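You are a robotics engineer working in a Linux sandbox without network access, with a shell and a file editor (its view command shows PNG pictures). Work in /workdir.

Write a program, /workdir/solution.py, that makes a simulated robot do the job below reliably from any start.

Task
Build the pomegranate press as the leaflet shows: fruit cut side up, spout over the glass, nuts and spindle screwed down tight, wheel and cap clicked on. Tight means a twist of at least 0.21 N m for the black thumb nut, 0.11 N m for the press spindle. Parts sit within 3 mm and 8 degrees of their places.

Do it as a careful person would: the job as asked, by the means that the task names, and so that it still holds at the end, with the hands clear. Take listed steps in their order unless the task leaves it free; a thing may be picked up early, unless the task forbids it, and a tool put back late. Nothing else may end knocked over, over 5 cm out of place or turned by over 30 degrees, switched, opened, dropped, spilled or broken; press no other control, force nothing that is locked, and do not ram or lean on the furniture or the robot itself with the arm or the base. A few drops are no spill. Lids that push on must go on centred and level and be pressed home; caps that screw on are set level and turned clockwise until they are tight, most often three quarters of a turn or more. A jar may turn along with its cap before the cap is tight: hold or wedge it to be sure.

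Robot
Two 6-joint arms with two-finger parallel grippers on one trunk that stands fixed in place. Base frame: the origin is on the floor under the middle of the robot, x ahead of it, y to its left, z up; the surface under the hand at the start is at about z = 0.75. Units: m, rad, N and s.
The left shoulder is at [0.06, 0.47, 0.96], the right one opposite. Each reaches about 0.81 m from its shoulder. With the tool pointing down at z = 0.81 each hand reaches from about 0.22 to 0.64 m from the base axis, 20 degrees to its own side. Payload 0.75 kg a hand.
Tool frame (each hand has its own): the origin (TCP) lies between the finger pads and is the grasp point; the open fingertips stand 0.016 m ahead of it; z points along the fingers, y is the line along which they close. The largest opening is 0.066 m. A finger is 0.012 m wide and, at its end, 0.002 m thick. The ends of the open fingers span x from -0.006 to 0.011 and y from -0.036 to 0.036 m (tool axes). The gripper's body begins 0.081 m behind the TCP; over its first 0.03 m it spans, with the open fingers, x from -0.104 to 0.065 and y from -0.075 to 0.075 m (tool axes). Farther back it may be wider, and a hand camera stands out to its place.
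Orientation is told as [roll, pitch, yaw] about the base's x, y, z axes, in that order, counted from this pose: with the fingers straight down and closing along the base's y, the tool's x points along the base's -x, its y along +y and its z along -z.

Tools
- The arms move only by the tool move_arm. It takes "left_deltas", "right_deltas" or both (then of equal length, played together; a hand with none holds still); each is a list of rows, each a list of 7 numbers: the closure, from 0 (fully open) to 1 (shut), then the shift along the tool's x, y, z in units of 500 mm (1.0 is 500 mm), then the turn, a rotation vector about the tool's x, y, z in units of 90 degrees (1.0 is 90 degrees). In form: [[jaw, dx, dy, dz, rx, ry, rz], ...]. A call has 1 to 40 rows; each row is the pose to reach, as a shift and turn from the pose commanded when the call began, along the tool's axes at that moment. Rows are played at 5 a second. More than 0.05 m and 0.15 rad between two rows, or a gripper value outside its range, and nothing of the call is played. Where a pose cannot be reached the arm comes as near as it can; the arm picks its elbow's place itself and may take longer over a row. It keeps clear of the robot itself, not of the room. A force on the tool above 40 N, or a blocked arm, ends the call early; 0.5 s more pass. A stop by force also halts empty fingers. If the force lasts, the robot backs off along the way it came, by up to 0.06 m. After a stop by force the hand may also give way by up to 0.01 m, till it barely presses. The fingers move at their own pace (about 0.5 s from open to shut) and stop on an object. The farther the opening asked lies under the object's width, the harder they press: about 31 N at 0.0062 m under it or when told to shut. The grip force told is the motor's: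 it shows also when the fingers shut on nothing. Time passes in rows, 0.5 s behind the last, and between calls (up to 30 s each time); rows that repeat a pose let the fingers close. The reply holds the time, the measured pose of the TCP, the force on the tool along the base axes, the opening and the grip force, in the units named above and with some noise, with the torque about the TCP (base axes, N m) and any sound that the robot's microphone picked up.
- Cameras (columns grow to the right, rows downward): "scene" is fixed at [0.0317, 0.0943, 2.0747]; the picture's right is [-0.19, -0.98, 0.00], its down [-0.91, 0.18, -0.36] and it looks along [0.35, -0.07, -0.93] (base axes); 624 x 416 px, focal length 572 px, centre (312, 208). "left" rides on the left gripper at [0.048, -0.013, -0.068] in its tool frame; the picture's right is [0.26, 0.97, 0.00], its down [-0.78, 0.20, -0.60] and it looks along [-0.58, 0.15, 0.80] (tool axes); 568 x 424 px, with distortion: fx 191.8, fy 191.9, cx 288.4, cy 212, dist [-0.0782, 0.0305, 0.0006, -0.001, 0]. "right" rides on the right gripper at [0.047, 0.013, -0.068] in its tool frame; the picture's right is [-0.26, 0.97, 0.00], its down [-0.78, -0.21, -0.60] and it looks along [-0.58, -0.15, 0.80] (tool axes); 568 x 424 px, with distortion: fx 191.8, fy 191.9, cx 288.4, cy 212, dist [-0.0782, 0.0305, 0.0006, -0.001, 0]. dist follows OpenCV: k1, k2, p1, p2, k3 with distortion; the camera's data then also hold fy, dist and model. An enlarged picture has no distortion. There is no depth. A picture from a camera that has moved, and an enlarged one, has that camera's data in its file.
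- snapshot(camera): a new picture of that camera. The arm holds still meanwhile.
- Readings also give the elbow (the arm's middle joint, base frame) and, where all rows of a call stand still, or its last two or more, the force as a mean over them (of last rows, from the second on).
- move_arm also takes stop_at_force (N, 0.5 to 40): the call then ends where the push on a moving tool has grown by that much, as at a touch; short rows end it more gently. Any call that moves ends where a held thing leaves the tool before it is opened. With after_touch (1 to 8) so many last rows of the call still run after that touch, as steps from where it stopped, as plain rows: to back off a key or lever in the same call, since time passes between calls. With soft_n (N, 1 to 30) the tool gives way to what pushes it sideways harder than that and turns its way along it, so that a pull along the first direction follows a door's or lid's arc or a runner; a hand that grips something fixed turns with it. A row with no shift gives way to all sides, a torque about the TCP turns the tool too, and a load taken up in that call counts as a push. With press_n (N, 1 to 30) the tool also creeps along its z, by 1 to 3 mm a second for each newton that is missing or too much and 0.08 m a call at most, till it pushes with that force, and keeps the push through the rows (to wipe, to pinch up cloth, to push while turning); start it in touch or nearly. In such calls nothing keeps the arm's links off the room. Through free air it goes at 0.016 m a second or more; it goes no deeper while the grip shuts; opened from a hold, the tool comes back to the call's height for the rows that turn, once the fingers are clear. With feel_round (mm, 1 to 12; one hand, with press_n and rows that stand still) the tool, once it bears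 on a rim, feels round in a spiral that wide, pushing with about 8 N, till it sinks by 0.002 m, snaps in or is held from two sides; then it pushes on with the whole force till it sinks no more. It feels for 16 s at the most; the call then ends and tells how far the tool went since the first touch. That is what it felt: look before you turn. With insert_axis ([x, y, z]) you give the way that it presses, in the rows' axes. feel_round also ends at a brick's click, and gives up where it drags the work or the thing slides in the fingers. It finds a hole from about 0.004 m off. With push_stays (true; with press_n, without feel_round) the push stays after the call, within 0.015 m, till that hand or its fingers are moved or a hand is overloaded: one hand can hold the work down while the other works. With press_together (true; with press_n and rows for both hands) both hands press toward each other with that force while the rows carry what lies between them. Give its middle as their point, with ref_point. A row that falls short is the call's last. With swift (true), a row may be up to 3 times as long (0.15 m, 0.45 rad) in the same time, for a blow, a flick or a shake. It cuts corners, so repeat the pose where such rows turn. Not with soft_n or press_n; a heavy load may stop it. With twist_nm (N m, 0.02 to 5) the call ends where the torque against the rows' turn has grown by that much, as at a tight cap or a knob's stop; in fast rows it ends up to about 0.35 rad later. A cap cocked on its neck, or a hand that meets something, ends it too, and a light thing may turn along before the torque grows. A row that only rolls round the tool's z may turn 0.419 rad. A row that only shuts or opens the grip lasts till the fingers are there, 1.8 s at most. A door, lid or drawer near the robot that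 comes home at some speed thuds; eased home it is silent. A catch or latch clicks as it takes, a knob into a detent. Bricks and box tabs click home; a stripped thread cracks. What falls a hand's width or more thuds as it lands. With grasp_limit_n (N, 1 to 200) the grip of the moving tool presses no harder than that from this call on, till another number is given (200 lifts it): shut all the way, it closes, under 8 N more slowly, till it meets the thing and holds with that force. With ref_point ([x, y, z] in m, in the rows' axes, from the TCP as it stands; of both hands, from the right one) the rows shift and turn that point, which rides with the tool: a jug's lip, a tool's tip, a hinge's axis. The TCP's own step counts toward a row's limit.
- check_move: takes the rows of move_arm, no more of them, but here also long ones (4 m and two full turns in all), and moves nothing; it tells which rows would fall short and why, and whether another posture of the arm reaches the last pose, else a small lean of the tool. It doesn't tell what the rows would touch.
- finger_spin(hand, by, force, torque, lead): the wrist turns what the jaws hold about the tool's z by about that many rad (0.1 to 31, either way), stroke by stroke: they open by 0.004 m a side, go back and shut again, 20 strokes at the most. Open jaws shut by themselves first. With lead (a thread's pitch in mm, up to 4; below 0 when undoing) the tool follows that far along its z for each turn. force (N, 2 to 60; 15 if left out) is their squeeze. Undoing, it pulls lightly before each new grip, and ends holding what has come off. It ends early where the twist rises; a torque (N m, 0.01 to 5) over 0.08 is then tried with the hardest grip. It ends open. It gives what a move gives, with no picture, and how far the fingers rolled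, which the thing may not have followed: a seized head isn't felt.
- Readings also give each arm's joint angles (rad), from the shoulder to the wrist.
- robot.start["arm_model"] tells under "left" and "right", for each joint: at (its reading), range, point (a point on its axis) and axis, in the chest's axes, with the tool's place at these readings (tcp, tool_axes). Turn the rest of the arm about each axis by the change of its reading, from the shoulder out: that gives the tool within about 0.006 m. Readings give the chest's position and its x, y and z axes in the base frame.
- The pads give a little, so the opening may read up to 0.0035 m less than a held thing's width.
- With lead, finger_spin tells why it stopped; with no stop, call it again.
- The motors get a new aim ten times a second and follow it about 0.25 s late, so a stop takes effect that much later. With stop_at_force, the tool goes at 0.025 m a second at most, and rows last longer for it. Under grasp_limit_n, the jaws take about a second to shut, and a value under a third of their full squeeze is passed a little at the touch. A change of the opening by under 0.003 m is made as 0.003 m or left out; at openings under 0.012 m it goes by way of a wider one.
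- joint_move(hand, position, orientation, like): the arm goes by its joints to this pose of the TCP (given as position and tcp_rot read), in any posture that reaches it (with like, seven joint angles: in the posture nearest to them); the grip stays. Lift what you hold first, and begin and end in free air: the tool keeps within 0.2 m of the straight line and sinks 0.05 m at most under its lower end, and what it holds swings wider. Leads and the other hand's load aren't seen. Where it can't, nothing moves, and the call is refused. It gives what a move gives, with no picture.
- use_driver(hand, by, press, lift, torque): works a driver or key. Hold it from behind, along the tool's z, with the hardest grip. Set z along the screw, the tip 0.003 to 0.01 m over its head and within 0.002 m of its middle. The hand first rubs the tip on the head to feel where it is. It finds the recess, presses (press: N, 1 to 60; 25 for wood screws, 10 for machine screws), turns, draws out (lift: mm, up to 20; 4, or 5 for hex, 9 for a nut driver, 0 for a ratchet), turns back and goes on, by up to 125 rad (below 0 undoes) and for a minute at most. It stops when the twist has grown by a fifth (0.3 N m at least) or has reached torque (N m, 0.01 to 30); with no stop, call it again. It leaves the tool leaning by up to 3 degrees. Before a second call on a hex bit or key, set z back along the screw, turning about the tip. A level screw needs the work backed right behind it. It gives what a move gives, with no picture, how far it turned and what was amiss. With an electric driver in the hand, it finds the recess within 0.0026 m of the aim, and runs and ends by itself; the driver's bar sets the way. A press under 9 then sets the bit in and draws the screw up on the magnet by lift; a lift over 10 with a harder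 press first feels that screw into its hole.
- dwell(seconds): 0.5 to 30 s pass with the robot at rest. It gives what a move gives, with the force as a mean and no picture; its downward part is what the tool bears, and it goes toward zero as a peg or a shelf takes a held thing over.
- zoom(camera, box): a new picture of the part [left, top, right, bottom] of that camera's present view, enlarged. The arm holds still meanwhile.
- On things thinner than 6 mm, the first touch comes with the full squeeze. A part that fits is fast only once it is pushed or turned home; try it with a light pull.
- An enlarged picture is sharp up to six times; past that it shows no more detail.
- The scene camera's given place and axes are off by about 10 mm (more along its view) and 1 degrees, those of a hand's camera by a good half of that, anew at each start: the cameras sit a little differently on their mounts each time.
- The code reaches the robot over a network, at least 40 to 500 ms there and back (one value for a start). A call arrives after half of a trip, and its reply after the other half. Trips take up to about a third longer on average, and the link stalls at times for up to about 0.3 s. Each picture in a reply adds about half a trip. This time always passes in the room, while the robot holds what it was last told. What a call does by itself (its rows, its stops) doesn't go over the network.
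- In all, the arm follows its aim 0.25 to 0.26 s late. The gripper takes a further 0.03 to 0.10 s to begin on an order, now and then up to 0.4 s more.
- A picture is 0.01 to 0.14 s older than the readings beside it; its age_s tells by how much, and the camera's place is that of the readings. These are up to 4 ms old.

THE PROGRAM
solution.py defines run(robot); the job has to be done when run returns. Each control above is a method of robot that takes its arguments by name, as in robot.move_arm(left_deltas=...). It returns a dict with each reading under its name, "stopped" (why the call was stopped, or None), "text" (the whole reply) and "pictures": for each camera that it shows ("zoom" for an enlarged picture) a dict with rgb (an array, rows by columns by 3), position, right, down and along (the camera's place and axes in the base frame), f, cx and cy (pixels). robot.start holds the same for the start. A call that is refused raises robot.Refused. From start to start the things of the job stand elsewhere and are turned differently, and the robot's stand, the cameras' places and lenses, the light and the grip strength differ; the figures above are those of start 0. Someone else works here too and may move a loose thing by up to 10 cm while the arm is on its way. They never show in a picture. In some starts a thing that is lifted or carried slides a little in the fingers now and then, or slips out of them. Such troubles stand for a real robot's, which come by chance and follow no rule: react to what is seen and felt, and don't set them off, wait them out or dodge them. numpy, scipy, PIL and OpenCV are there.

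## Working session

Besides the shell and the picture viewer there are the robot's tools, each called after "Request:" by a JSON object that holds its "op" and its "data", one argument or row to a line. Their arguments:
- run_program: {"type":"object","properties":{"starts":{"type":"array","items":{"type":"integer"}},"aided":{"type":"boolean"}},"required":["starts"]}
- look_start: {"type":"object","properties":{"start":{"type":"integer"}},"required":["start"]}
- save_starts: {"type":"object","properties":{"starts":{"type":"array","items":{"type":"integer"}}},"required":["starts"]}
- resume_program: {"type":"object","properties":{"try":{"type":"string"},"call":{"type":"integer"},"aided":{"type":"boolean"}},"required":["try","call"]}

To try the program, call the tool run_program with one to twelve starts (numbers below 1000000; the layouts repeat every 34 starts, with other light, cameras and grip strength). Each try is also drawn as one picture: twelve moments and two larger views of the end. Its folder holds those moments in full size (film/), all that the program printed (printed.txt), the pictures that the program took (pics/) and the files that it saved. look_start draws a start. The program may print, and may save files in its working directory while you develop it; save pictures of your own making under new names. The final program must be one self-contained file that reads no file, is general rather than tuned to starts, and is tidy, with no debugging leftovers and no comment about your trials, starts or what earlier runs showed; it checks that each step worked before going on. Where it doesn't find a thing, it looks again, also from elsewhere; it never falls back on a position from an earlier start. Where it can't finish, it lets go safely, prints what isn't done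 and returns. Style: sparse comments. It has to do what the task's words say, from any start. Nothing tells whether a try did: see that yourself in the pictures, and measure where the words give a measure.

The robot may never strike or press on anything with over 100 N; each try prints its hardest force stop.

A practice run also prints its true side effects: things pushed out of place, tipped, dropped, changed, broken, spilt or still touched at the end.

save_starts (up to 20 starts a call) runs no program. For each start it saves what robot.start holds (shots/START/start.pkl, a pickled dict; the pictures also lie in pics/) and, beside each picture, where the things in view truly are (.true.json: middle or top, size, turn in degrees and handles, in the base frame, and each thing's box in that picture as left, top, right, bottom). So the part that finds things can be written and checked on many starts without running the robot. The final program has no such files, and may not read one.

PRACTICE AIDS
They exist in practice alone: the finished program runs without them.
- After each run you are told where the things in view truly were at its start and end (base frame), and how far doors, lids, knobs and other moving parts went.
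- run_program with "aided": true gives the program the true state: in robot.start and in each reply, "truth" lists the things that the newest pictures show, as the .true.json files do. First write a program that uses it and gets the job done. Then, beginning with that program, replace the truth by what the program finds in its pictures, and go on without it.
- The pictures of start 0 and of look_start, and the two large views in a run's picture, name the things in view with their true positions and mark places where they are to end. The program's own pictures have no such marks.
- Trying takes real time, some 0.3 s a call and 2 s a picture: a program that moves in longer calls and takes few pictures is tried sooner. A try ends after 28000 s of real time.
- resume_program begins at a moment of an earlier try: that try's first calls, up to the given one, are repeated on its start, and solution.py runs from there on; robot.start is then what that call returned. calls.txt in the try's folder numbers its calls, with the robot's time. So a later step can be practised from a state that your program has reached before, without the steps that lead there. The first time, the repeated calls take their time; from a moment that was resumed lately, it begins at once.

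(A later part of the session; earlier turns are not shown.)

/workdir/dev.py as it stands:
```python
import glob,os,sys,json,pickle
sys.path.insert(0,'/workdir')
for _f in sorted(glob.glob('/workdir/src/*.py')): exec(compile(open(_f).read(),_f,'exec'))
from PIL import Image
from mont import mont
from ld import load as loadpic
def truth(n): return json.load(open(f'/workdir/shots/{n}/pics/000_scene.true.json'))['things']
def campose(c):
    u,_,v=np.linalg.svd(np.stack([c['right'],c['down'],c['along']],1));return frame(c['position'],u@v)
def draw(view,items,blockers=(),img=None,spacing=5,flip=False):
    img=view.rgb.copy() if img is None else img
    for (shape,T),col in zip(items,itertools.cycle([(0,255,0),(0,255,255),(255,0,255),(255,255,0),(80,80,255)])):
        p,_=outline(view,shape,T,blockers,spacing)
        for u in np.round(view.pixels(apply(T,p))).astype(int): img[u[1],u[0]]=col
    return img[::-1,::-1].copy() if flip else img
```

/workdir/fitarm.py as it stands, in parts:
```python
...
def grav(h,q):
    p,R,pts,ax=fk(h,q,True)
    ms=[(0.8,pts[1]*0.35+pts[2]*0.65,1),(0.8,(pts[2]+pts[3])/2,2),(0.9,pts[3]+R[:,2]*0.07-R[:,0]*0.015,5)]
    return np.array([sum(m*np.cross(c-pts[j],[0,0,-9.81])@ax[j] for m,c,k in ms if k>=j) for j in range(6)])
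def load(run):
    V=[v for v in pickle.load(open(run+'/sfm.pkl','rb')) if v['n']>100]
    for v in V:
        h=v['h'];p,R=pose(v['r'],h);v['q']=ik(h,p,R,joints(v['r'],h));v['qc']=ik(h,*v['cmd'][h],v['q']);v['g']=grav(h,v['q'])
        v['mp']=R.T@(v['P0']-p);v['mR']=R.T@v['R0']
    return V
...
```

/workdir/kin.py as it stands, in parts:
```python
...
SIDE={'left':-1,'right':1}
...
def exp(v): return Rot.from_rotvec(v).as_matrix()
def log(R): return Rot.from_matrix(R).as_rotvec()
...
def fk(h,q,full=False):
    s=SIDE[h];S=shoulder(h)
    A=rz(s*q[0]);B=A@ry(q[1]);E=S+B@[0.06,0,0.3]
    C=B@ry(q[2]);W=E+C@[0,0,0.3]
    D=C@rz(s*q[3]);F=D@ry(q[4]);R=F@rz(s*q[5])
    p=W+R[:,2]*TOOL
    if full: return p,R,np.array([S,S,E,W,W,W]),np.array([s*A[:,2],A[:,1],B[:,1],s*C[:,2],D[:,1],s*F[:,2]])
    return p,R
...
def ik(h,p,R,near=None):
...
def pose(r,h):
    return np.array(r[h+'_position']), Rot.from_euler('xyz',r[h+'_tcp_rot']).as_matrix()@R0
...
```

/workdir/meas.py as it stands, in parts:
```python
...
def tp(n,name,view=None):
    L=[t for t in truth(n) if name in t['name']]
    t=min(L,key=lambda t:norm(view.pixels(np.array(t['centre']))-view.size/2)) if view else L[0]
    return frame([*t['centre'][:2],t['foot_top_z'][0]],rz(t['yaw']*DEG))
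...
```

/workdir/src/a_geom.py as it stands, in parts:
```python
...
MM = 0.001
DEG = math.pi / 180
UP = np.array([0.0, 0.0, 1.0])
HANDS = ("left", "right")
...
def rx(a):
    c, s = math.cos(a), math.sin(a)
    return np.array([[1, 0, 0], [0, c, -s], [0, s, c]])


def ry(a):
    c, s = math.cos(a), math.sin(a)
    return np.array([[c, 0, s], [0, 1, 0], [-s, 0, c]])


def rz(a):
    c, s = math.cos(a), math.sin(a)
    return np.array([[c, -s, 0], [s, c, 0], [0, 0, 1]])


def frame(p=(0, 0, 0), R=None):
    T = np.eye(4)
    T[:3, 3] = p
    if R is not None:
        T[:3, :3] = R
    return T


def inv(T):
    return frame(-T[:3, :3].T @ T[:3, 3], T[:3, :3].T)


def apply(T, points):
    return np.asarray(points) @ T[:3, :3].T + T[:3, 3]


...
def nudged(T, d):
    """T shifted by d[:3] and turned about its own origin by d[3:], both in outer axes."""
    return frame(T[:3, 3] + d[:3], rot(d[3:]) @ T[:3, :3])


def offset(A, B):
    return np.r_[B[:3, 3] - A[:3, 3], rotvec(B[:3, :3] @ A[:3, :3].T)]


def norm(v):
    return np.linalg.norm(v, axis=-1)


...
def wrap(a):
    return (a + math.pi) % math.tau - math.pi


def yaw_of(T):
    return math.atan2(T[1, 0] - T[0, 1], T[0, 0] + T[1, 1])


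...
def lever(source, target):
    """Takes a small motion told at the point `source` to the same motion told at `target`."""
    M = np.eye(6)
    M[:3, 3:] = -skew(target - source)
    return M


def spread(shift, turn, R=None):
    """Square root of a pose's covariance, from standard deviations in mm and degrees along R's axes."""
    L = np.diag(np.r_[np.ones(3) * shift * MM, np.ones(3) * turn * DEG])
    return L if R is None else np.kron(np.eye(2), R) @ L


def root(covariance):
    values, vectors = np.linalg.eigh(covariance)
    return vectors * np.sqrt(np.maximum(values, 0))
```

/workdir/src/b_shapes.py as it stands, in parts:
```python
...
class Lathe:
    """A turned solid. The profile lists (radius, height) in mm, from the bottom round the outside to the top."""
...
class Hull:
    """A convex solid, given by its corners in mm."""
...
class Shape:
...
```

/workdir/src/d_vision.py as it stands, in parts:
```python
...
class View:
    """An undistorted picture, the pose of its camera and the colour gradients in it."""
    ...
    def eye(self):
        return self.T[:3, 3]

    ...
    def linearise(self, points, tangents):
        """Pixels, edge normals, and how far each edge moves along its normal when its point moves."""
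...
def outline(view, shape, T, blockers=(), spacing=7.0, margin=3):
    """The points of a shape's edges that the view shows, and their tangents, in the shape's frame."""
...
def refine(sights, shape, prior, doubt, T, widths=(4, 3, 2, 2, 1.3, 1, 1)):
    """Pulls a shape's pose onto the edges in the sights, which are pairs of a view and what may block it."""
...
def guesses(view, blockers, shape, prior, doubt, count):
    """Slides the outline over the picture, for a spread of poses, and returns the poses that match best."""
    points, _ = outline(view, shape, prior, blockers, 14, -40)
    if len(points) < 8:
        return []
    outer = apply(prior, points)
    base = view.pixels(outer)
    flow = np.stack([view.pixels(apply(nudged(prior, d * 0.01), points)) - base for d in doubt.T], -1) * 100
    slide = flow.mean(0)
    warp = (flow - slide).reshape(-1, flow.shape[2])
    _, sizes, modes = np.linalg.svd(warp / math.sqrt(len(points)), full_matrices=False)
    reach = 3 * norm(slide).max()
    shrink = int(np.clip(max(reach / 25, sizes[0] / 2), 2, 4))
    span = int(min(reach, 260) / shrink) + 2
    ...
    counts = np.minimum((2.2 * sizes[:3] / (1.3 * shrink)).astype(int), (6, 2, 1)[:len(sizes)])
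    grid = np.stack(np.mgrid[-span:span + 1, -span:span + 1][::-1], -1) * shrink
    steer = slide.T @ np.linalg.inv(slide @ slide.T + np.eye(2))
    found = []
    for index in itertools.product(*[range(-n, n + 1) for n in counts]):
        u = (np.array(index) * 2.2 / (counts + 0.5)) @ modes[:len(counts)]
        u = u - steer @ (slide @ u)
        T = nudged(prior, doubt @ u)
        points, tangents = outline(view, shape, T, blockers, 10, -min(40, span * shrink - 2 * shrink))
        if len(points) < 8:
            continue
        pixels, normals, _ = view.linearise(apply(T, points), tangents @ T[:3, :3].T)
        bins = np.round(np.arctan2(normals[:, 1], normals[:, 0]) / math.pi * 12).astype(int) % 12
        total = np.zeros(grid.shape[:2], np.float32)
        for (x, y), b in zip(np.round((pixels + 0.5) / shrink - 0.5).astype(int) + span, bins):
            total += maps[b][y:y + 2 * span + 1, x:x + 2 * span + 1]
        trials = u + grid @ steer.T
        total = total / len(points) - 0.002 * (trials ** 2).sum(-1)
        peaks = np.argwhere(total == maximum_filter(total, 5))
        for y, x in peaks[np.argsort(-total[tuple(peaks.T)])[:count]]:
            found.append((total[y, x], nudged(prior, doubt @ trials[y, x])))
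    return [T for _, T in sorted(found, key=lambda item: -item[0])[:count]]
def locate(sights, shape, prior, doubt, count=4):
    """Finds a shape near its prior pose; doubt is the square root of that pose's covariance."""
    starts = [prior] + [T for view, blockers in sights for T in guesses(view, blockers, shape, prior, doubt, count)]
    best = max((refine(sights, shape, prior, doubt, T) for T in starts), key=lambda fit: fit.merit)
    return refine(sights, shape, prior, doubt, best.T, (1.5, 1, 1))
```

Request:
{"op": "run_program", "data": {
  "starts": [0,7]
}}

```text
start 0: the program ran to its end; ended at 168 s after 126 calls; force stops 0; side effects: none; picture: runs/009_start0/film.png
truly, at the start (base frame, m): red press base middle [0.505, 0.005, 0.846], turned -95.0 degrees; small juice glass middle [0.382, 0.265, 0.771], turned 33.0 degrees; small steel strainer middle [0.345, -0.037, 0.761], turned 24.0 degrees; steel juice pan middle [0.503, 0.194, 0.76], turned -165.0 degrees; white drain disc middle [0.73, 0.274, 0.754], turned 107.0 degrees; pomegranate half middle [0.371, 0.162, 0.763], turned 133.0 degrees; perforated press basket middle [0.358, 0.353, 0.775], turned -76.0 degrees; black press plate middle [0.496, 0.364, 0.765], turned 66.0 degrees; red crossbar middle [0.399, -0.231, 0.763], turned -78.0 degrees; press column middle [0.527, -0.154, 0.83], turned -89.0 degrees; brass washer middle [0.474, -0.17, 0.77], turned -89.0 degrees; press column middle [0.528, -0.209, 0.83], turned -89.0 degrees; brass washer middle [0.475, -0.23, 0.77], turned -89.0 degrees; black thumb nut middle [0.609, -0.141, 0.758], turned -152.0 degrees; black thumb nut middle [0.312, -0.152, 0.758], turned 76.0 degrees; press spindle middle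 [0.618, -0.278, 0.762], turned 153.0 degrees
truly, at the end (base frame, m): red press base middle [0.505, 0.005, 0.846], turned -95.0 degrees; small juice glass middle [0.382, 0.265, 0.771], turned 33.0 degrees; small steel strainer middle [0.345, -0.037, 0.761], turned 24.0 degrees; steel juice pan middle [0.503, 0.194, 0.76], turned -165.0 degrees; white drain disc middle [0.73, 0.274, 0.754], turned 107.0 degrees; pomegranate half middle [0.371, 0.162, 0.763], turned 133.0 degrees; perforated press basket middle [0.358, 0.353, 0.775], turned -76.0 degrees; black press plate middle [0.496, 0.364, 0.765], turned 66.0 degrees; red crossbar middle [0.399, -0.231, 0.763], turned -78.0 degrees; press column middle [0.527, -0.154, 0.83], turned -89.0 degrees; brass washer middle [0.474, -0.17, 0.77], turned -89.0 degrees; press column middle [0.528, -0.209, 0.83], turned -89.0 degrees; brass washer middle [0.475, -0.23, 0.77], turned -89.0 degrees; black thumb nut middle [0.609, -0.141, 0.758], turned -152.0 degrees; black thumb nut middle [0.312, -0.152, 0.758], turned 76.0 degrees; press spindle middle [0.618, -0.278, 0.762], turned 153.0 degrees
time_s: 162.5
left_position: [0.3527, 0.4262, 1.0192]
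left_tcp_rot: [0.218, 0.001, 0.526]
left_contact_force: [-5.3, 1.1, -3.6]
left_mean force: [-5.26, 1.52, -2.8]
left_torque: [-0.1, -0.19, -0.07]
left_grip_width: 0.0661
left_grasp_force: 0.0
left_joint angles: [0.251, -0.099, 0.0, 1.84, -0.154, 1.559, 0.791]
left_elbow: [0.0878, 0.4628, 1.2639]
right_position: [0.356, -0.3057, 1.0741]
right_tcp_rot: [0.196, -0.309, -0.312]
right_contact_force: [4.7, 2.3, 2.4]
right_mean force: [5.08, 2.68, 2.52]
right_torque: [-0.03, 0.24, -0.02]
right_grip_width: 0.0661
right_grasp_force: 0.1
right_joint angles: [0.567, -0.293, 0.0, 1.876, -0.112, 1.213, 0.869]
right_elbow: [0.035, -0.4859, 1.264]
chest position: [0.0001, -0.0001, 0.9599]
chest axes: [[1.0, 0.0, 0.0], [0.0, 1.0, 0.0], [0.0, 0.0, 1.0]]

start 7: the program ran to its end; ended at 217 s after 126 calls; force stops 0; side effects: none; picture: runs/009_start7/film.png
truly, at the start (base frame, m): red press base middle [0.52, -0.002, 0.846], turned -100.0 degrees; small juice glass middle [0.301, 0.086, 0.771], turned -47.0 degrees; small steel strainer middle [0.323, 0.193, 0.761], turned 118.0 degrees; steel juice pan middle [0.567, 0.191, 0.76], turned -84.0 degrees; white drain disc middle [0.475, 0.332, 0.754], turned 150.0 degrees; pomegranate half middle [0.431, 0.174, 0.763], turned 177.0 degrees; perforated press basket middle [0.631, 0.346, 0.775], turned -38.0 degrees; black press plate middle [0.33, 0.294, 0.765], turned -58.0 degrees; red crossbar middle [0.437, -0.22, 0.763], turned -74.0 degrees; press column middle [0.593, -0.172, 0.83], turned -75.0 degrees; brass washer middle [0.545, -0.2, 0.77], turned -75.0 degrees; press column middle [0.607, -0.225, 0.83], turned -75.0 degrees; brass washer middle [0.561, -0.258, 0.77], turned -75.0 degrees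; black thumb nut middle [0.33, -0.038, 0.758], turned 44.0 degrees; black thumb nut middle [0.322, -0.218, 0.758], turned -102.0 degrees; press spindle middle [0.683, -0.321, 0.766], turned -14.0 degrees
truly, at the end (base frame, m): red press base middle [0.52, -0.002, 0.846], turned -100.0 degrees; small juice glass middle [0.301, 0.086, 0.771], turned -47.0 degrees; small steel strainer middle [0.323, 0.193, 0.761], turned 118.0 degrees; steel juice pan middle [0.567, 0.191, 0.76], turned -84.0 degrees; white drain disc middle [0.475, 0.332, 0.754], turned 150.0 degrees; pomegranate half middle [0.431, 0.174, 0.763], turned 177.0 degrees; perforated press basket middle [0.631, 0.346, 0.775], turned -38.0 degrees; black press plate middle [0.33, 0.294, 0.765], turned -58.0 degrees; red crossbar middle [0.437, -0.22, 0.763], turned -74.0 degrees; press column middle [0.593, -0.172, 0.83], turned -75.0 degrees; brass washer middle [0.545, -0.2, 0.77], turned -75.0 degrees; press column middle [0.607, -0.225, 0.83], turned -75.0 degrees; brass washer middle [0.561, -0.258, 0.77], turned -75.0 degrees; black thumb nut middle [0.33, -0.038, 0.758], turned 44.0 degrees; black thumb nut middle [0.322, -0.218, 0.758], turned -102.0 degrees; press spindle middle [0.683, -0.321, 0.766], turned -14.0 degrees
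time_s: 208.8
left_position: [0.3536, 0.425, 1.0202]
left_tcp_rot: [0.214, 0.002, 0.519]
left_contact_force: [-4.5, 2.0, -2.4]
left_mean force: [-5.11, 1.52, -2.67]
left_torque: [-0.08, -0.11, 0.0]
left_grip_width: 0.0659
left_grasp_force: 0.1
left_joint angles: [0.255, -0.099, 0.0, 1.834, -0.15, 1.559, 0.785]
left_elbow: [0.089, 0.4631, 1.2639]
right_position: [0.3573, -0.3072, 1.0742]
right_tcp_rot: [0.202, -0.305, -0.314]
right_contact_force: [5.5, 2.5, 3.0]
right_mean force: [4.94, 3.26, 3.09]
right_torque: [-0.13, 0.11, -0.03]
right_grip_width: 0.0659
right_grasp_force: 0.1
right_joint angles: [0.559, -0.293, 0.0, 1.876, -0.103, 1.21, 0.859]
right_elbow: [0.035, -0.4861, 1.264]
chest position: [-0.0001, -0.0001, 0.96]
chest axes: [[1.0, 0.0, 0.0], [0.0, 1.0, 0.0], [0.0, 0.0, 1.0]]
```

```bash
cd /workdir; cat > t.py <<'E'
import pickle,numpy as np
from kin import *
from fitarm import grav
np.set_printoptions(precision=1,suppress=True,linewidth=200)
for n in (0,7):
  L=pickle.load(open(f'runs/009_start{n}/log.pkl','rb'))
  for h in SIDE:
    for hyp in ('cmd','meas'):
        p,R=pose(L[0][1],h);E=[];TAU=[];G=[];DQ=[];prev=L[0][1];qp=ik(h,p,R)
        for a,r,q in L[1:]:
            if a:
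                row=np.array(a[h+'_deltas'][-1]);A=R if hyp=='cmd' else pose(prev,h)[1]
                p=p+A@row[1:4]*0.5;R=exp(A@row[4:]*np.pi/2)@R
            qm=ik(h,*pose(r,h),q[h]);qc=ik(h,p,R,q[h]);prev=r
            if qc is None: continue
            t,_,pts,ax=fk(h,qm,True);J=np.r_[np.cross(ax,t-pts).T,ax.T]
            TAU.append(-J.T@np.r_[r[h+'_contact_force'],r[h+'_torque']]);E.append(qc-qm);G.append(grav(h,qm));DQ.append(qm-qp);qp=qm
        E,TAU,G,DQ=map(np.array,(E,TAU,G,DQ));out=[]
        for j in range(6):
            A=np.c_[TAU[:,j],np.ones(len(E))];c=np.linalg.lstsq(A,E[:,j],rcond=None)[0];out.append((c[0]*1e3,c[1]*1e3,(E[:,j]-A@c).std()*1e3))
        print(n,h,hyp,np.array(out).T.tolist() and '',*np.array(out).T)
        if hyp=='cmd': keep=E,G,DQ
    E,G,DQ=keep
    for lo,hi in ((0.001,0.03),(0.03,9)):
        print('   ',lo,[ '%.1f±%.1f/%.1f±%.1f'%tuple(f(E[(s*DQ[:,j]>lo)&(s*DQ[:,j]<hi),j])*1e3 for s in (1,-1) for f in (np.mean,np.std)) for j in range(6)])
    print('    creep',np.abs(DQ[1::9]).mean(0)*1e3,np.abs(DQ[1::9]).max(0)*1e3)
E
python3 t.py 2>&1 | grep -v Warn
```

```text
0 left cmd  [ 0.3  6.5  4.3  7.9 -1.   4.9] [  7.3  -0.7  -6.7 -18.9   1.2  14.7] [4.3 9.5 3.8 7.6 5.  8.3]
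0 left meas  [   6.     5.     3.3   21.2   -1.1 -117.6] [ 10.8 -13.  -16.9 -35.8  21.2  32.6] [ 7.3 14.3 24.  22.1 35.  26.2]
    0.001 ['8.7±4.6/7.5±5.6', '5.5±6.9/-10.1±9.1', '-1.2±5.2/-12.2±4.6', '-18.0±7.2/-19.1±7.3', '2.0±4.7/0.8±4.2', '16.5±7.9/13.6±8.0']
    0.03 ['8.6±1.8/5.8±2.5', '5.6±2.9/-10.9±8.9', '1.5±5.3/-13.8±3.3', '-19.6±12.0/-17.5±3.0', '4.5±4.1/-5.7±6.0', '21.1±11.3/10.6±5.5']
    creep [0.5 0.5 0.5 0.6 0.6 1.1] [2.1 2.3 2.2 2.5 2.9 7.4]
0 right cmd  [ 2.4  5.8  3.6  2.8 -0.2 36. ] [-0.5 -0.8 -2.2 -0.6 -0.7 -0.3] [3.9 7.9 3.9 6.2 4.3 5.1]
0 right meas  [ 4.5  4.6  3.3 -4.8  0.  55.9] [  3.5  -2.  -12.6  -6.4  18.8   1.8] [ 8.  12.1 12.7 16.4 14.6 14.9]
    0.001 ['0.1±4.6/-1.6±3.8', '5.7±6.5/-9.1±6.2', '3.0±4.0/-6.6±4.6', '0.4±5.8/-1.2±7.1', '0.1±4.0/-1.8±3.1', '-1.3±5.0/-0.7±5.3']
    0.03 ['-0.4±2.8/-1.5±2.7', '7.8±1.2/-8.2±4.4', '4.4±2.6/-8.3±1.6', '0.3±6.6/0.7±1.7', '4.6±1.7/-7.2±3.8', '1.4±4.1/-2.3±5.7']
    creep [0.6 0.7 0.9 1.3 1.5 0.9] [2.7 2.9 5.2 4.  6.9 2.9]
7 left cmd  [ 1.4  8.   4.1 14.7 -0.  53.6] [  5.3  -0.3  -5.7 -16.3   0.6  12.1] [3.7 8.8 3.7 6.9 5.4 7.3]
7 left meas  [ 1.4  9.1  1.1 50.2  2.4 74.3] [ 20.7 -13.9 -18.5 -61.3  21.2  53.2] [11.1 21.7 36.  37.1 53.  43.8]
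    0.001 ['6.0±4.4/4.4±3.4', '6.7±5.7/-11.1±8.0', '-0.6±3.7/-9.3±6.1', '-14.8±7.9/-16.6±6.6', '0.8±5.5/0.0±4.4', '12.2±6.9/10.5±8.4']
    0.03 ['6.6±1.8/3.7±1.6', '6.5±1.8/-10.5±5.9', '0.6±4.0/-13.2±5.2', '-17.1±9.4/-17.4±4.8', '4.0±5.5/-3.5±4.0', '20.1±10.4/8.1±5.3']
    creep [0.5 0.1 0.3 1.1 0.6 1.2] [2.5 0.5 2.5 6.  3.  4.1]
7 right cmd  [ 2.6  3.6  3.1 12.8 -0.  26. ] [ 4.1 -1.9 -2.1 -9.8 -3.9  6.5] [4.2 8.4 5.  5.2 4.5 5.4]
7 right meas  [ 6.2  1.1  3.5 12.8 -0.5 32.8] [  8.2  -4.5  -9.3 -20.   16.8  10.2] [10.5 12.1 13.7 22.4 14.1 20.9]
    0.001 ['6.0±3.3/2.5±4.8', '5.7±5.5/-9.6±6.8', '2.2±5.3/-6.5±6.7', '-8.9±5.9/-11.0±5.1', '-3.3±3.5/-3.9±4.1', '6.2±4.6/6.9±6.7']
    0.03 ['6.2±1.4/3.9±4.8', '6.4±3.3/-8.8±4.7', '5.1±1.8/-6.5±5.3', '-10.5±5.4/-11.2±4.3', '-2.4±3.5/-9.3±4.9', '7.3±3.9/7.9±4.0']
    creep [0.5 0.4 0.7 0.7 0.8 0.9] [2.5 2.1 4.1 4.2 4.4 4.6]
```

```bash
cd /workdir; cat > t.py <<'E'
import pickle,numpy as np
from kin import *
np.set_printoptions(precision=1,suppress=True,linewidth=220,formatter={'float':lambda x:'%6.1f'%x})
L=pickle.load(open(f'runs/009_start0/log.pkl','rb'));h='right'
qp=None
for i,(a,r,q) in enumerate(L[:38]):
    qm=ik(h,*pose(r,h),q[h]);t,_,pts,ax=fk(h,qm,True);J=np.r_[np.cross(ax,t-pts).T,ax.T]
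    if qp is not None: print('%2d'%i,len(a[h+'_deltas']) if a else 0,'dc',np.clip((q[h]-qcp)*1e3,-99,99),'dm',np.clip((qm-qp)*1e3,-99,99),'e',(q[h]-qm)*1e3,'tau',(-J.T@np.r_[r[h+'_contact_force'],r[h+'_torque']])[:3],'%.1f'%r['time_s'])
    qp=qm;qcp=q[h]
E
python3 t.py 2>&1 | grep -v Warn
```

```text
 1 24 dc [ -99.0  -99.0   99.0   54.5  -99.0  -99.0] dm [ -99.0  -99.0   99.0   55.5  -99.0  -99.0] e [  -0.8   -9.9    8.1   -0.9   -7.4   -4.5] tau [   0.0   -0.2    1.5] 5.4
 2 0 dc [   0.0    0.0    0.0    0.0    0.0    0.0] dm [  -0.4   -0.3    0.6    0.1   -0.3   -0.4] e [  -0.5   -9.6    7.5   -1.0   -7.2   -4.1] tau [  -0.2   -0.0    1.8] 6.4
 3 1 dc [ -10.8  -26.4   -1.7   -2.1    1.1    1.1] dm [ -15.5  -26.4    3.1    4.5   -3.6   -8.8] e [   4.2   -9.6    2.6   -7.6   -2.5    5.8] tau [   0.1   -0.2    1.3] 7.2
 4 1 dc [  -2.1  -23.1    1.7    0.5   -6.1   -3.4] dm [   1.3  -26.3    0.8   -4.1   -2.5    1.8] e [   0.8   -6.4    3.5   -3.0   -6.1    0.6] tau [   0.3    0.1    1.7] 8.2
 5 1 dc [   2.4   12.5    3.2   -4.1    3.7   -2.5] dm [  -0.9    0.3    6.8    1.0   -6.9   -3.5] e [   4.1    5.8   -0.1   -8.1    4.4    1.6] tau [  -0.3    0.3    1.0] 8.9
 6 1 dc [   0.2    3.8   -9.8   -5.5    1.0   -2.3] dm [   0.5   -0.2    0.5   -1.3   -0.6   -8.1] e [   3.8    9.8  -10.4  -12.4    6.0    7.3] tau [  -0.1   -0.3   -1.2] 9.7
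 7 1 dc [  -3.2   10.5    2.5    4.5   -1.7   -7.4] dm [   0.4   10.8   -0.2   -1.5    0.6   -1.0] e [   0.1    9.5   -7.7   -6.4    3.7    0.9] tau [  -0.4    0.1   -1.0] 10.5
 8 1 dc [   3.5    9.5   -6.4   -0.0    2.2    2.3] dm [  -0.9    5.7   -0.8    1.2    0.7   -0.1] e [   4.6   13.3  -13.3   -7.6    5.3    3.3] tau [  -0.0   -0.3   -1.6] 11.2
 9 1 dc [  -0.6    0.5  -14.3    1.7   -3.3    4.3] dm [  -0.1    6.0  -17.1   -0.3   -0.8   -0.2] e [   4.2    7.7  -10.4   -5.7    2.8    7.8] tau [   0.2   -0.3   -1.4] 12.0
10 30 dc [  99.0   99.0  -99.0  -99.0   68.4   99.0] dm [  99.0   99.0  -99.0  -99.0   65.7   99.0] e [   1.8    7.3   -8.8    2.1    5.5    0.4] tau [   0.3   -0.6   -1.8] 18.6
11 0 dc [   0.0    0.0    0.0    0.0    0.0    0.0] dm [  -0.7    1.0   -1.3    1.3    1.8   -1.2] e [   2.6    6.3   -7.5    0.8    3.7    1.6] tau [   0.2   -0.5   -1.8] 19.6
12 1 dc [   6.1  -21.3  -24.7    3.1   12.7   -5.0] dm [   7.0   -2.4  -25.5    0.4   15.9    0.2] e [   1.6  -12.6   -6.6    3.5    0.5   -3.6] tau [  -0.1   -1.1   -0.4] 20.4
13 1 dc [  -1.6    3.9   -1.8   -4.2   -1.6   -4.8] dm [   0.5   -1.6   -0.5   -0.0   -0.4   -2.6] e [  -0.5   -7.1   -7.9   -0.7   -0.7   -5.7] tau [   0.1   -0.7    0.1] 21.3
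14 1 dc [   2.0   -5.9   -2.3    2.1    1.4   -5.8] dm [  -1.1   -0.6   -3.7   -0.3   -0.4   -3.4] e [   2.7  -12.4   -6.4    1.7    1.1   -8.1] tau [   0.1   -1.2   -0.7] 22.2
15 1 dc [  -4.7    2.2  -21.4   -0.0    4.5   -1.2] dm [   1.8   -1.9  -14.7   -3.1   -0.8   -1.8] e [  -3.8   -8.3  -13.1    4.7    6.4   -7.6] tau [  -0.1   -1.1   -0.5] 22.9
16 1 dc [  -2.4   -1.8   -0.7    0.5   -0.2    0.9] dm [  -0.3    0.5   -6.0    1.0    2.5   -3.1] e [  -5.9  -10.5   -7.8    4.3    3.8   -3.6] tau [  -0.1   -0.9   -0.7] 23.7
17 1 dc [   2.0    2.3   -9.3   14.4    4.4   -5.7] dm [  -0.2   -0.5   -5.2    7.1   -0.3   -1.7] e [  -3.8   -7.8  -12.0   11.6    8.4   -7.6] tau [  -0.2   -1.0   -0.6] 24.6
18 1 dc [   3.8  -38.0    0.4   -8.1    5.5    0.8] dm [   1.8  -33.9   -3.4   -2.2   11.2   -4.4] e [  -1.7  -11.8   -8.1    5.7    2.8   -2.4] tau [   0.0   -0.7   -0.3] 25.4
19 16 dc [ -99.0   99.0  -65.5  -99.0  -99.0  -99.0] dm [ -99.0   99.0  -68.2  -99.0  -99.0  -99.0] e [  -4.2    5.6   -5.4    0.1  -12.0   -1.6] tau [   0.7   -0.1   -1.6] 29.3
20 0 dc [   0.0    0.0    0.0    0.0    0.0    0.0] dm [  -0.0   -0.2    0.1   -3.2   -5.4    2.9] e [  -4.2    5.8   -5.5    3.3   -6.6   -4.5] tau [   0.3    0.3   -1.1] 30.4
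21 1 dc [  -1.8   -2.9   -3.3    0.3   -1.5    3.8] dm [  -0.2   -1.0   -2.0   -8.0   -1.2   12.4] e [  -5.7    4.0   -6.9   11.6   -6.8  -13.2] tau [   0.1   -0.1   -1.5] 31.2
22 1 dc [  -4.6  -10.4    3.6    2.0   -2.0  -10.1] dm [  -5.5    0.0   -0.6    9.1   -1.4  -19.8] e [  -4.7   -6.5   -2.6    4.6   -7.4   -3.5] tau [  -0.1   -1.0   -0.8] 32.0
23 1 dc [   0.4   -2.5    2.0   -8.0    9.1   -3.0] dm [  -1.3    1.1   -2.0   -4.8    1.5   -2.0] e [  -3.0  -10.1    1.4    1.4    0.2   -4.5] tau [   0.2   -0.3    1.0] 32.8
24 1 dc [   1.0  -10.5    6.8   -2.3   -4.3    0.4] dm [  -0.6   -2.1    0.3   -0.1   -0.3   -0.6] e [  -1.5  -18.5    7.9   -0.9   -3.9   -3.6] tau [  -0.4   -0.7    1.5] 33.5
25 1 dc [   0.2  -19.1    0.3   -0.3    4.5   -4.6] dm [  -0.9  -20.1    0.4   -2.3    4.8   -3.2] e [  -0.4  -17.4    7.8    1.1   -4.2   -4.9] tau [  -0.4   -0.4    2.0] 34.4
26 1 dc [   3.4   -0.6  -17.8    3.1    4.3   -2.2] dm [   0.5   -3.0    0.3    2.6    1.6   -6.1] e [   2.5  -15.1  -10.2    1.6   -1.5   -1.1] tau [  -0.1   -1.3   -0.6] 35.2
27 1 dc [  -5.6   -3.2   -8.8    5.0    0.7    3.9] dm [   0.3   -1.7  -12.7    1.1    3.8    4.3] e [  -3.4  -16.5   -6.3    5.5   -4.6   -1.4] tau [   0.6   -1.6   -0.8] 35.9
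28 25 dc [ -99.0  -99.0   99.0   99.0   99.0  -99.0] dm [ -99.0  -99.0   99.0   99.0   99.0  -99.0] e [   2.2   -9.7    2.5  -10.6    6.1    8.6] tau [  -0.3    0.2    2.3] 41.5
29 0 dc [   0.0    0.0    0.0    0.0    0.0    0.0] dm [   0.0    0.0    0.0    0.0    0.0    0.0] e [   2.2   -9.7    2.5  -10.6    6.1    8.6] tau [  -0.2   -0.4    1.6] 42.6
30 1 dc [   5.7   -8.9   -8.1   -1.8   -0.6   -7.0] dm [   1.6   -7.8    0.6   -2.0    3.3   -1.5] e [   6.3  -10.7   -6.2  -10.4    2.2    3.0] tau [   0.1   -1.2   -0.6] 43.3
31 1 dc [  -1.5   -3.1  -10.4   -4.6   -0.9   -2.6] dm [  -0.9   -4.1   -5.7   -4.1    2.7   -1.5] e [   5.7   -9.7  -11.0  -11.0   -1.5    2.0] tau [   0.3   -1.3   -1.0] 44.1
32 1 dc [  -0.1    6.8   16.0  -11.4    1.3   -5.5] dm [   1.7    0.1    5.6  -11.4   -0.3   -4.5] e [   3.9   -3.0   -0.6  -10.9    0.1    1.0] tau [  -0.0    0.2    1.6] 44.9
33 1 dc [  -3.2   -7.7    8.8   -0.0   -8.4    4.2] dm [  -0.3    0.2    5.9   -2.0   -7.9    2.3] e [   1.0  -11.0    2.3   -9.0   -0.4    2.8] tau [  -0.1    0.0    2.2] 45.8
34 1 dc [  -2.0    9.4   10.1   -3.7   -0.3    0.2] dm [  -3.0    0.7    9.0    0.2    0.0   -5.7] e [   2.1   -2.2    3.4  -12.8   -0.6    8.7] tau [  -0.3    0.2    1.3] 46.6
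35 1 dc [  -6.7   -7.5   13.3   -6.8   -6.0    2.6] dm [  -7.7    0.5   13.6   -2.5   -4.7    0.5] e [   3.1  -10.2    3.1  -17.1   -1.9   10.8] tau [  -0.1    0.1    1.8] 47.4
36 1 dc [   4.0  -12.6   -1.8   -0.5    5.7    2.9] dm [  -0.0  -11.8    1.8   -4.4   -0.0    0.9] e [   7.0  -11.1   -0.6  -13.2    3.8   12.9] tau [   0.6   -0.2    1.6] 48.1
37 15 dc [  99.0   99.0  -99.0   79.1   99.0   99.0] dm [  99.0   99.0  -99.0   66.3   99.0   99.0] e [   2.1    6.9   -8.6   -0.5    4.0    6.3] tau [  -0.1   -0.7   -2.1] 51.7
```

```bash
cd /workdir; cat > src/c_models.py <<'E'


# ---------------------------------------------------------------- the things

def rounded_plate(x, y, z, fillet):
    levels = ((0, fillet), (0.3 * fillet, 0.3 * fillet), (fillet, 0))
    solids = [Hull([corner for a, b in levels for corner in itertools.product(
        (x[0] + a, x[1] - a), (y[0] + a, y[1] - a), (z[0] + b, z[1] - b))], sharp=False)]
    for (low, high), across, axis in ((x, y, 0), (y, x, 1)):
        profile = [(0, low + fillet), (fillet, low + fillet), (fillet, high - fillet), (0, high - fillet)]
        for side, level in itertools.product((across[0] + fillet, across[1] - fillet), (z[0] + fillet, z[1] - fillet)):
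            at, R = ((0, side, level), ry(90 * DEG)) if axis == 0 else ((side, 0, level), rx(-90 * DEG))
            solids.append(Lathe(profile, at, R, faint=range(4)))
    return solids


def fingers(opening, pad=0.0):
    """Both fingers in the tool's frame; with a pad they are enlarged, to mask what they hide."""
    half, solids = opening / MM / 2, []
    for side in (-1, 1):
        tip = [(x, side * (half + y), 15.5 + pad) for x in (-1.6 - pad, 8.4 + pad) for y in (-pad, 1.8 + pad)]
        foot = [(x, side * (half + y), -40) for x in (-22 - pad, 18.9 + pad) for y in (5.5 - pad, 26.4 + pad)]
        solids.append(Hull(tip + foot))
        solids.append(box((-30, 27), (side * (half + 5), side * (half + 28)), (-62, -40), sharp=False))
    return Shape(*solids)


ROD_X, RING_Y = 72.1, -83.4
TAB = np.array([(x, y, z) for x, z in ((46.8, 72), (51.6, 72), (51.6, 79), (49.6, 79), (46.8, 76)) for y in (-6, 6)])
BASE = Shape(
    *rounded_plate((-94.9, 94.9), (-112.8, 55.4), (3.2, 15.8), 3.9),
    Lathe([(0, 15.8), (35.9, 15.8), (27.9, 23.9), (27.9, 66), (52, 66), (52, 72), (0, 72)]),
    Lathe([(21.3, 15.8), (24.8, 15.8), (24.8, 19.9), (21.3, 19.9)], (0, RING_Y, 0)),
    *[Lathe([(0, 15.8), (3.9, 15.8), (3.9, 191), (2.8, 192.2), (0, 192.2)], (x, 0, 0)) for x in (-ROD_X, ROD_X)],
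    *[Hull(TAB @ rz(a * DEG).T) for a in (45, 135, 225, 315)])
E
cat > src/e_arm.py <<'E'


# ---------------------------------------------------------------- arms

TOOL_LENGTH = 0.1997
UPPER_ARM, FOREARM = np.array([0.06, 0.0, 0.3]), 0.3
JOINT_LOW = np.array([-3.0, -1.78, 0.1, -3.0, -1.8, -3.0])
JOINT_HIGH = np.array([3.0, 1.2, 3.05, 3.0, 2.16, 3.0])
DEAD_BAND = np.array([2.0, 10.0, 7.0, 2.0, 2.5, 1.5]) * 1e-3
FULL_OPENING = 0.066
DOWN = np.diag([-1.0, 1.0, -1.0])


def camera_pose(picture):
    u, _, v = np.linalg.svd(np.stack([picture["right"], picture["down"], picture["along"]], 1))
    return frame(picture["position"], u @ v)


class Chain:
    """The geometry of one arm, with the errors of its joint readings and of its camera's mount."""

    def __init__(self, side, start):
        self.side, self.sign = side, 1 if side == "right" else -1
        self.shoulder = np.array([0.06, -0.47 * self.sign, 0.96])
        self.nominal_mount = inv(self.read_pose(start)) @ camera_pose(start["pictures"][side])
        self.guess = np.r_[np.zeros(7), -3e-3, np.zeros(8)]
        self.errors = self.guess.copy()
        self.doubt = np.diag(np.r_[np.array([25, 15, 20, 45, 35, 35, 0.5, 3, 7, 5]) * 1e-3, np.zeros(6)])
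        self.doubt[10:, 10:] = spread([4, 4, 10], 0.5, self.nominal_mount[:3, :3])

    def read_pose(self, reply):
        turn = Rotation.from_euler("xyz", reply[self.side + "_tcp_rot"]).as_matrix()
        return frame(reply[self.side + "_position"], turn @ DOWN)

    def links(self, q):
        """The tool's pose, and a point on each joint's axis and that axis."""
        s = self.sign
        waist = rz(s * q[0])
        upper = waist @ ry(q[1])
        fore = upper @ ry(q[2])
        roll = fore @ rz(s * q[3])
        pitch = roll @ ry(q[4])
        elbow = self.shoulder + upper @ UPPER_ARM
        wrist = elbow + fore[:, 2] * FOREARM
        points = np.array([self.shoulder, self.shoulder, elbow, wrist, wrist, wrist])
        axes = np.array([s * UP, waist[:, 1], waist[:, 1], s * fore[:, 2], roll[:, 1], s * pitch[:, 2]])
        return frame(wrist + pitch[:, 2] * TOOL_LENGTH, pitch @ rz(s * q[5])), points, axes

    def joints(self, T, near=None):
        w = T[:3, 3] - T[:3, 2] * TOOL_LENGTH - self.shoulder
        upper, crank = norm(UPPER_ARM), math.atan2(UPPER_ARM[0], UPPER_ARM[2])
        cosine = (w @ w - upper ** 2 - FOREARM ** 2) / (2 * upper * FOREARM)
        if abs(cosine) > 1:
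            return None
        bend, azimuth = math.acos(cosine), math.atan2(w[1], w[0])
        lift = math.atan2(math.hypot(w[0], w[1]), w[2]) - math.atan2(FOREARM * math.sin(bend), upper + FOREARM * cosine)
        M = (rz(azimuth) @ ry(lift + bend)).T @ T[:3, :3]
        roll, spin = math.atan2(M[1, 2], M[0, 2]), math.atan2(M[2, 1], -M[2, 0])
        pitch = math.acos(min(1.0, max(-1.0, M[2, 2])))
        if abs(wrap(roll - (0 if near is None else self.sign * near[3]))) > (2.2 if near is None else math.pi / 2):
            roll, pitch, spin = wrap(roll + math.pi), -pitch, wrap(spin + math.pi)
        return np.array([self.sign * azimuth, lift - crank, bend + crank, self.sign * roll, pitch, self.sign * spin])

    def loads(self, q):
        """The torque of the arm's own weight on the four joints that sag."""
        T, points, axes = self.links(q)
        masses = np.array([0.35 * points[1] + 0.65 * points[2], (points[2] + points[3]) / 2,
                           points[3] + 0.07 * T[:3, 2] - 0.015 * T[:3, 0]])
        borne = np.array([[0.8, 0.8, 0.9], [0, 0.8, 0.9], [0, 0, 0.9], [0, 0, 0.9]])
        arms = borne @ masses - borne.sum(1)[:, None] * points[1:5]
        return 9.81 * (arms[:, 0] * axes[1:5, 1] - arms[:, 1] * axes[1:5, 0])

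    def misreading(self, q):
        error = self.errors[:6].copy()
        error[1:5] += self.errors[6:10] * self.loads(q)
        return error

    @property
    def mount(self):
        return nudged(self.nominal_mount, self.errors[10:])

    def tool(self, q):
        """Where the tool truly is at these joint readings."""
        return self.links(q + self.misreading(q))[0]

    def readings(self, T, near=None):
        """The joint readings that put the tool truly at T, or None beyond reach."""
        q = self.joints(T, near)
        if q is None:
            return None
        q = q - self.misreading(q - self.errors[:6])
        bent = q[2] > math.atan2(UPPER_ARM[0], UPPER_ARM[2]) + 0.1
        return q if bent and (q > JOINT_LOW).all() and (q < JOINT_HIGH).all() else None

    def camera(self, q):
        """The camera's true pose, and how it moves with each of the errors."""
        T, points, axes = self.links(q + self.misreading(q))
        C = T @ self.mount
        J = np.r_[np.cross(axes, C[:3, 3] - points).T, axes.T]
        return C, np.c_[J, J[:, 1:5] * self.loads(q), np.kron(np.eye(2), T[:3, :3])]


class FixedCamera:
    def __init__(self, picture):
        self.nominal = camera_pose(picture)
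        self.guess, self.errors = np.zeros(6), np.zeros(6)
        self.doubt = spread([10, 10, 25], 1.0, self.nominal[:3, :3])

    def camera(self, _):
        return nudged(self.nominal, self.errors), np.eye(6)


class Calibration:
    """Fits the errors of both arms and all three cameras to sightings of the base and of the fingers."""

    def __init__(self, devices):
        self.devices, self.sightings, self.places = devices, [], []
        ends = np.cumsum([len(d.guess) for d in devices])
        self.slots = {d: slice(end - len(d.guess), end) for d, end in zip(devices, ends)}
        self.size = ends[-1]
        self.covariance = None

    def new_place(self, T):
        self.places.append(frame([*T[:2, 3], TABLE], rz(yaw_of(T))))
        self.solve()

    def chain_of(self, device, q, place):
        """The camera's pose, the target's pose, and how the target as seen strays from it with each unknown."""
        C, motion = device.camera(q)
        J = np.zeros((6, self.size + 6 * len(self.places)))
        if place is None:
            target, motion = C @ inv(device.mount), motion * (np.arange(motion.shape[1]) >= 10)
        else:
            target = self.places[place]
            J[:, self.size + 6 * place:self.size + 6 * place + 6] = -np.eye(6)
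        J[:, self.slots[device]] = lever(C[:3, 3], target[:3, 3]) @ motion
        return C, target, J

    def doubt(self, device, q, place):
        C, target, J = self.chain_of(device, q, place)
        slack = lever(C[:3, 3], target[:3, 3]) @ spread(0.5, 0.15)
        return root(J @ self.covariance @ J.T + slack @ slack.T)

    def add(self, device, q, place, view, fit):
        M = lever(view.eye, fit.T[:3, 3])
        floor = M @ (spread(0.25, 0.05) if place is not None else spread(0.15, 0.1))
        if isinstance(device, FixedCamera):
            floor = spread(0.3, 0.05)
        info = fit.info @ np.linalg.inv(np.eye(6) + floor @ floor.T @ fit.info)
        weight = root((info + info.T) / 2).T @ np.kron(np.eye(2), view.T[:3, :3])
        self.sightings.append((device, q, place, inv(view.T) @ fit.T, weight))
        self.solve()

    def solve(self):
        n = self.size + 6 * len(self.places)
        level = 1 / np.array([0.1, 0.1, 0.7 * MM, 0.03 * DEG, 0.03 * DEG, 0.5]) ** 2
        for step in range(6):
            H, g = np.zeros((n, n)), np.zeros(n)
            for device, slot in self.slots.items():
                H[slot, slot] = np.linalg.inv(device.doubt @ device.doubt.T)
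                g[slot] = H[slot, slot] @ (device.guess - device.errors)
            for k, T in enumerate(self.places):
                slot = slice(self.size + 6 * k, self.size + 6 * k + 6)
                H[slot, slot] = np.diag(level)
                g[slot] = level * offset(T, frame([*T[:2, 3], TABLE], rz(yaw_of(T))))
            self.misfits = []
            for device, q, place, seen, weight in self.sightings:
                C, target, J = self.chain_of(device, q, place)
                W = weight @ np.kron(np.eye(2), C[:3, :3].T)
                r, J = W @ offset(target, C @ seen), W @ J
                trust = 1 / (1 + r @ r / 25) if step > 1 else 1.0
                H += trust * J.T @ J
                g -= trust * J.T @ r
                self.misfits.append(norm(r))
            self.covariance = np.linalg.inv(H)
            change = self.covariance @ g
            for device, slot in self.slots.items():
                device.errors = device.errors + change[slot]
            self.places = [nudged(T, d) for T, d in zip(self.places, change[self.size:].reshape(-1, 6))]
E
sed -i 's/^UP = np.array/TABLE = 0.75\nUP = np.array/' src/a_geom.py
python3 - <<'E'
s=open('/workdir/src/d_vision.py').read()
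old=s[s.index('    points, _ = outline(view, shape, prior, blockers, 14, -40)'):s.index('    outer = apply(prior, points)')]
s=s.replace(old,'''    points, tangents = outline(view, shape, prior, blockers, 10)
    if len(points) < 8:
        return []
''')
s=s.replace('''        points, tangents = outline(view, shape, T, blockers, 10, -min(40, span * shrink - 2 * shrink))
        if len(points) < 8:
            continue
        pixels, normals, _ = view.linearise(apply(T, points), tangents @ T[:3, :3].T)
''','''        pixels, normals, _ = view.linearise(apply(T, points), tangents @ T[:3, :3].T)
        pixels = np.clip(pixels, -shrink * (span - 1), view.size + shrink * (span - 3))
''')
open('/workdir/src/d_vision.py','w').write(s)
E
cat > t.py <<'E'
from meas import *
import time
for n in (14,0,7):
    D=pickle.load(open(f'runs/005_start{n}/data.pkl','rb'));st=pickle.load(open(f'shots/{n}/start.pkl','rb'))
    ch={h:Chain(h,st) for h in HANDS};cal=Calibration(list(ch.values()));T0=tp(n,'base')@frame((0,0.0287,0))
    cal.new_place(nudged(T0,np.array([0.01,-0.01,0,0,0,0.02])))
    for k,d in enumerate([d for d in D if d['tag']=='calz']):
        t=time.time();a=ch[d['h']];q=a.joints(camera_pose(d['pic'])@inv(a.nominal_mount),np.delete(d['r'][d['h']+'_joint angles'],2));v=View(d['pic'],a.camera(q)[0])
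        L=cal.doubt(a,q,0) if cal.sightings else spread(20,3)
        B=[(fingers(0.066,1.5),a.tool(q))];f=locate([(v,B)],BASE,cal.places[0],L)
        f=refine([(v,B)],BASE,f.T,spread(5,2),f.T,(1.5,1,1))
        o=offset(cal.places[0],f.T)
        if f.score>0.4: cal.add(a,q,0,v,f)
        if n==14 and k%26<8 or f.score<0.5: print(n,k,d['h'],'%.2f'%f.score,f.count,o[:3]*1e3,o[3:]/DEG,norm(L)[:3]*1e3,'%.1f'%(time.time()-t))
    print(np.array(cal.misfits).round(1));print(offset(T0,cal.places[0])*1e3)
    for h in HANDS: print(h,ch[h].errors*1e3)
    pickle.dump((ch,cal),open(f'cal1_{n}.pkl','wb'))
E
time python3 t.py
```

```text
14 0 left 0.68 731 [-12.67  32.71  15.12] [-0.61  0.82  3.24] [20. 20. 20.] 0.4
14 1 left 0.70 681 [  2.49 -26.27   8.18] [-1.87  2.08 -1.01] [10.95 16.14  8.18] 0.3
14 2 left 0.69 598 [-2.45 -3.85  1.56] [-0.61  0.09 -0.31] [2.49 2.27 2.4 ] 0.2
14 3 left 0.67 632 [-0.05  0.58  0.49] [-0.02 -0.    0.02] [1.33 1.24 1.01] 0.1
14 4 left 0.77 465 [-0.42 -0.06 -0.23] [-0.07  0.09 -0.02] [1.1  1.31 0.96] 0.1
14 5 left 0.68 532 [0.18 1.14 0.39] [0.1  0.   0.07] [1.26 1.34 1.03] 0.1
14 6 left 0.66 676 [-1.73  0.46 -1.97] [ 0.03 -0.03 -0.  ] [1.5  1.15 1.23] 0.2
14 7 left 0.62 696 [ 0.27 -0.5   0.02] [-0.12  0.08 -0.01] [1.19 1.09 0.91] 0.1
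14 26 right 0.72 519 [-1.77 -6.41 -1.28] [ 0.26  0.36 -0.73] [29.92 31.03 19.61] 0.3
14 27 right 0.68 654 [2.62 0.46 0.63] [ 0.09 -0.03 -0.11] [1.94 1.34 1.41] 0.2
14 28 right 0.61 624 [-0.59  1.23  0.8 ] [0.04 0.27 0.03] [1.86 2.15 1.38] 0.3
14 29 right 0.72 649 [-1.78 -5.88 -1.76] [-0.48 -0.33 -0.23] [9.48 6.35 5.53] 0.3
14 30 right 0.76 442 [ 0.76  1.4  -0.03] [ 0.02 -0.28  0.01] [1.41 3.22 1.17] 0.2
14 31 right 0.66 671 [ 0.44 -0.94  0.01] [-0.12 -0.21  0.07] [1.25 1.68 1.48] 0.2
14 32 right 0.74 372 [0.37 0.05 0.26] [ 0.01 -0.09  0.  ] [1.14 1.25 0.89] 0.2
14 33 right 0.79 513 [ 0.09 -0.52 -0.14] [ 0.06 -0.11 -0.02] [1.1  1.2  0.73] 0.2
[1.4 1.5 2.3 1.6 1.2 0.9 2.7 1.5 1.3 0.6 1.6 2.4 1.7 4.3 3.  2.7 1.2 1.1 1.8 1.3 1.  1.9 1.2 1.5 1.3 1.6 1.7 0.6 1.7 1.2 1.3 2.  0.7 1.  1.4 1.4 2.4 1.6 1.6 1.6 0.9 2.4 1.5 2.2 1.9 0.7 1.7 1.4 0.9
 1.8 0.8 1.1]
[ 2.81 -0.43 -1.12 -1.86  0.61  5.23]
left [  5.22   3.28   3.71 -16.16 -19.03 -63.59   0.06  -1.07  -4.84  -1.05 -12.13  -0.86  12.55  -9.31   2.61   4.7 ]
right [  3.1   -0.82   0.72  -7.93 -16.17  -7.7    0.08  -0.23   4.01   1.5   -2.23   3.6   -3.4    0.31   3.61  -1.46]
[0.9 1.9 1.7 1.  1.2 1.7 1.4 2.2 1.3 1.1 1.3 3.3 0.9 1.4 1.2 1.2 1.5 1.6 1.2 0.9 1.  1.1 2.  1.2 1.1 1.5 0.6 2.7 1.5 1.7 1.2 1.3 0.8 1.4 0.8 0.9 1.7 1.2 0.8 1.7 1.7 1.4 0.9 1.2 1.3 1.2 1.  3.2 1.
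 1.8 2.1 1.5]
[-1.   -4.09 -0.35  0.57 -1.22 -4.45]
left [ 22.49   7.54  -7.74 -31.59  -1.89 -71.38  -0.12  -0.97   4.8    0.45  -1.1   -2.07   4.89  -1.69  -3.99   4.95]
right [-14.55   5.69  -0.25   6.36  49.32  38.67  -0.1   -2.01   1.6    4.71 -11.57  -0.4   10.73   9.51   2.59   1.89]
[0.7 1.5 1.2 4.  2.  1.3 1.2 3.8 2.2 1.1 1.1 1.4 2.3 2.7 0.4 3.  1.9 3.6 1.  3.5 1.6 2.4 2.4 2.  2.2 2.2 0.8 1.7 1.9 1.1 1.  1.8 0.7 0.9 0.9 1.2 0.9 1.3 1.7 0.8 1.  1.3 2.3 1.7 1.3 1.6 1.5 0.9 1.3
 1.3 0.7 0.7]
[ 2.91 -5.06  0.64 -1.11  0.72 -4.36]
left [ -9.79  -1.83  14.89  49.68 -28.72  -4.32   0.38  -4.21  -6.69   3.85   0.39  -5.08  -2.9   -0.09  -2.55   1.44]
right [-39.51  -5.99   1.4   76.62  18.38  -3.06   0.54  -0.5   -3.07  -0.61  -5.35  -4.6    2.04   1.76  -6.43   0.47]
real	0m31.941s
user	0m31.309s
sys	0m0.621s
```

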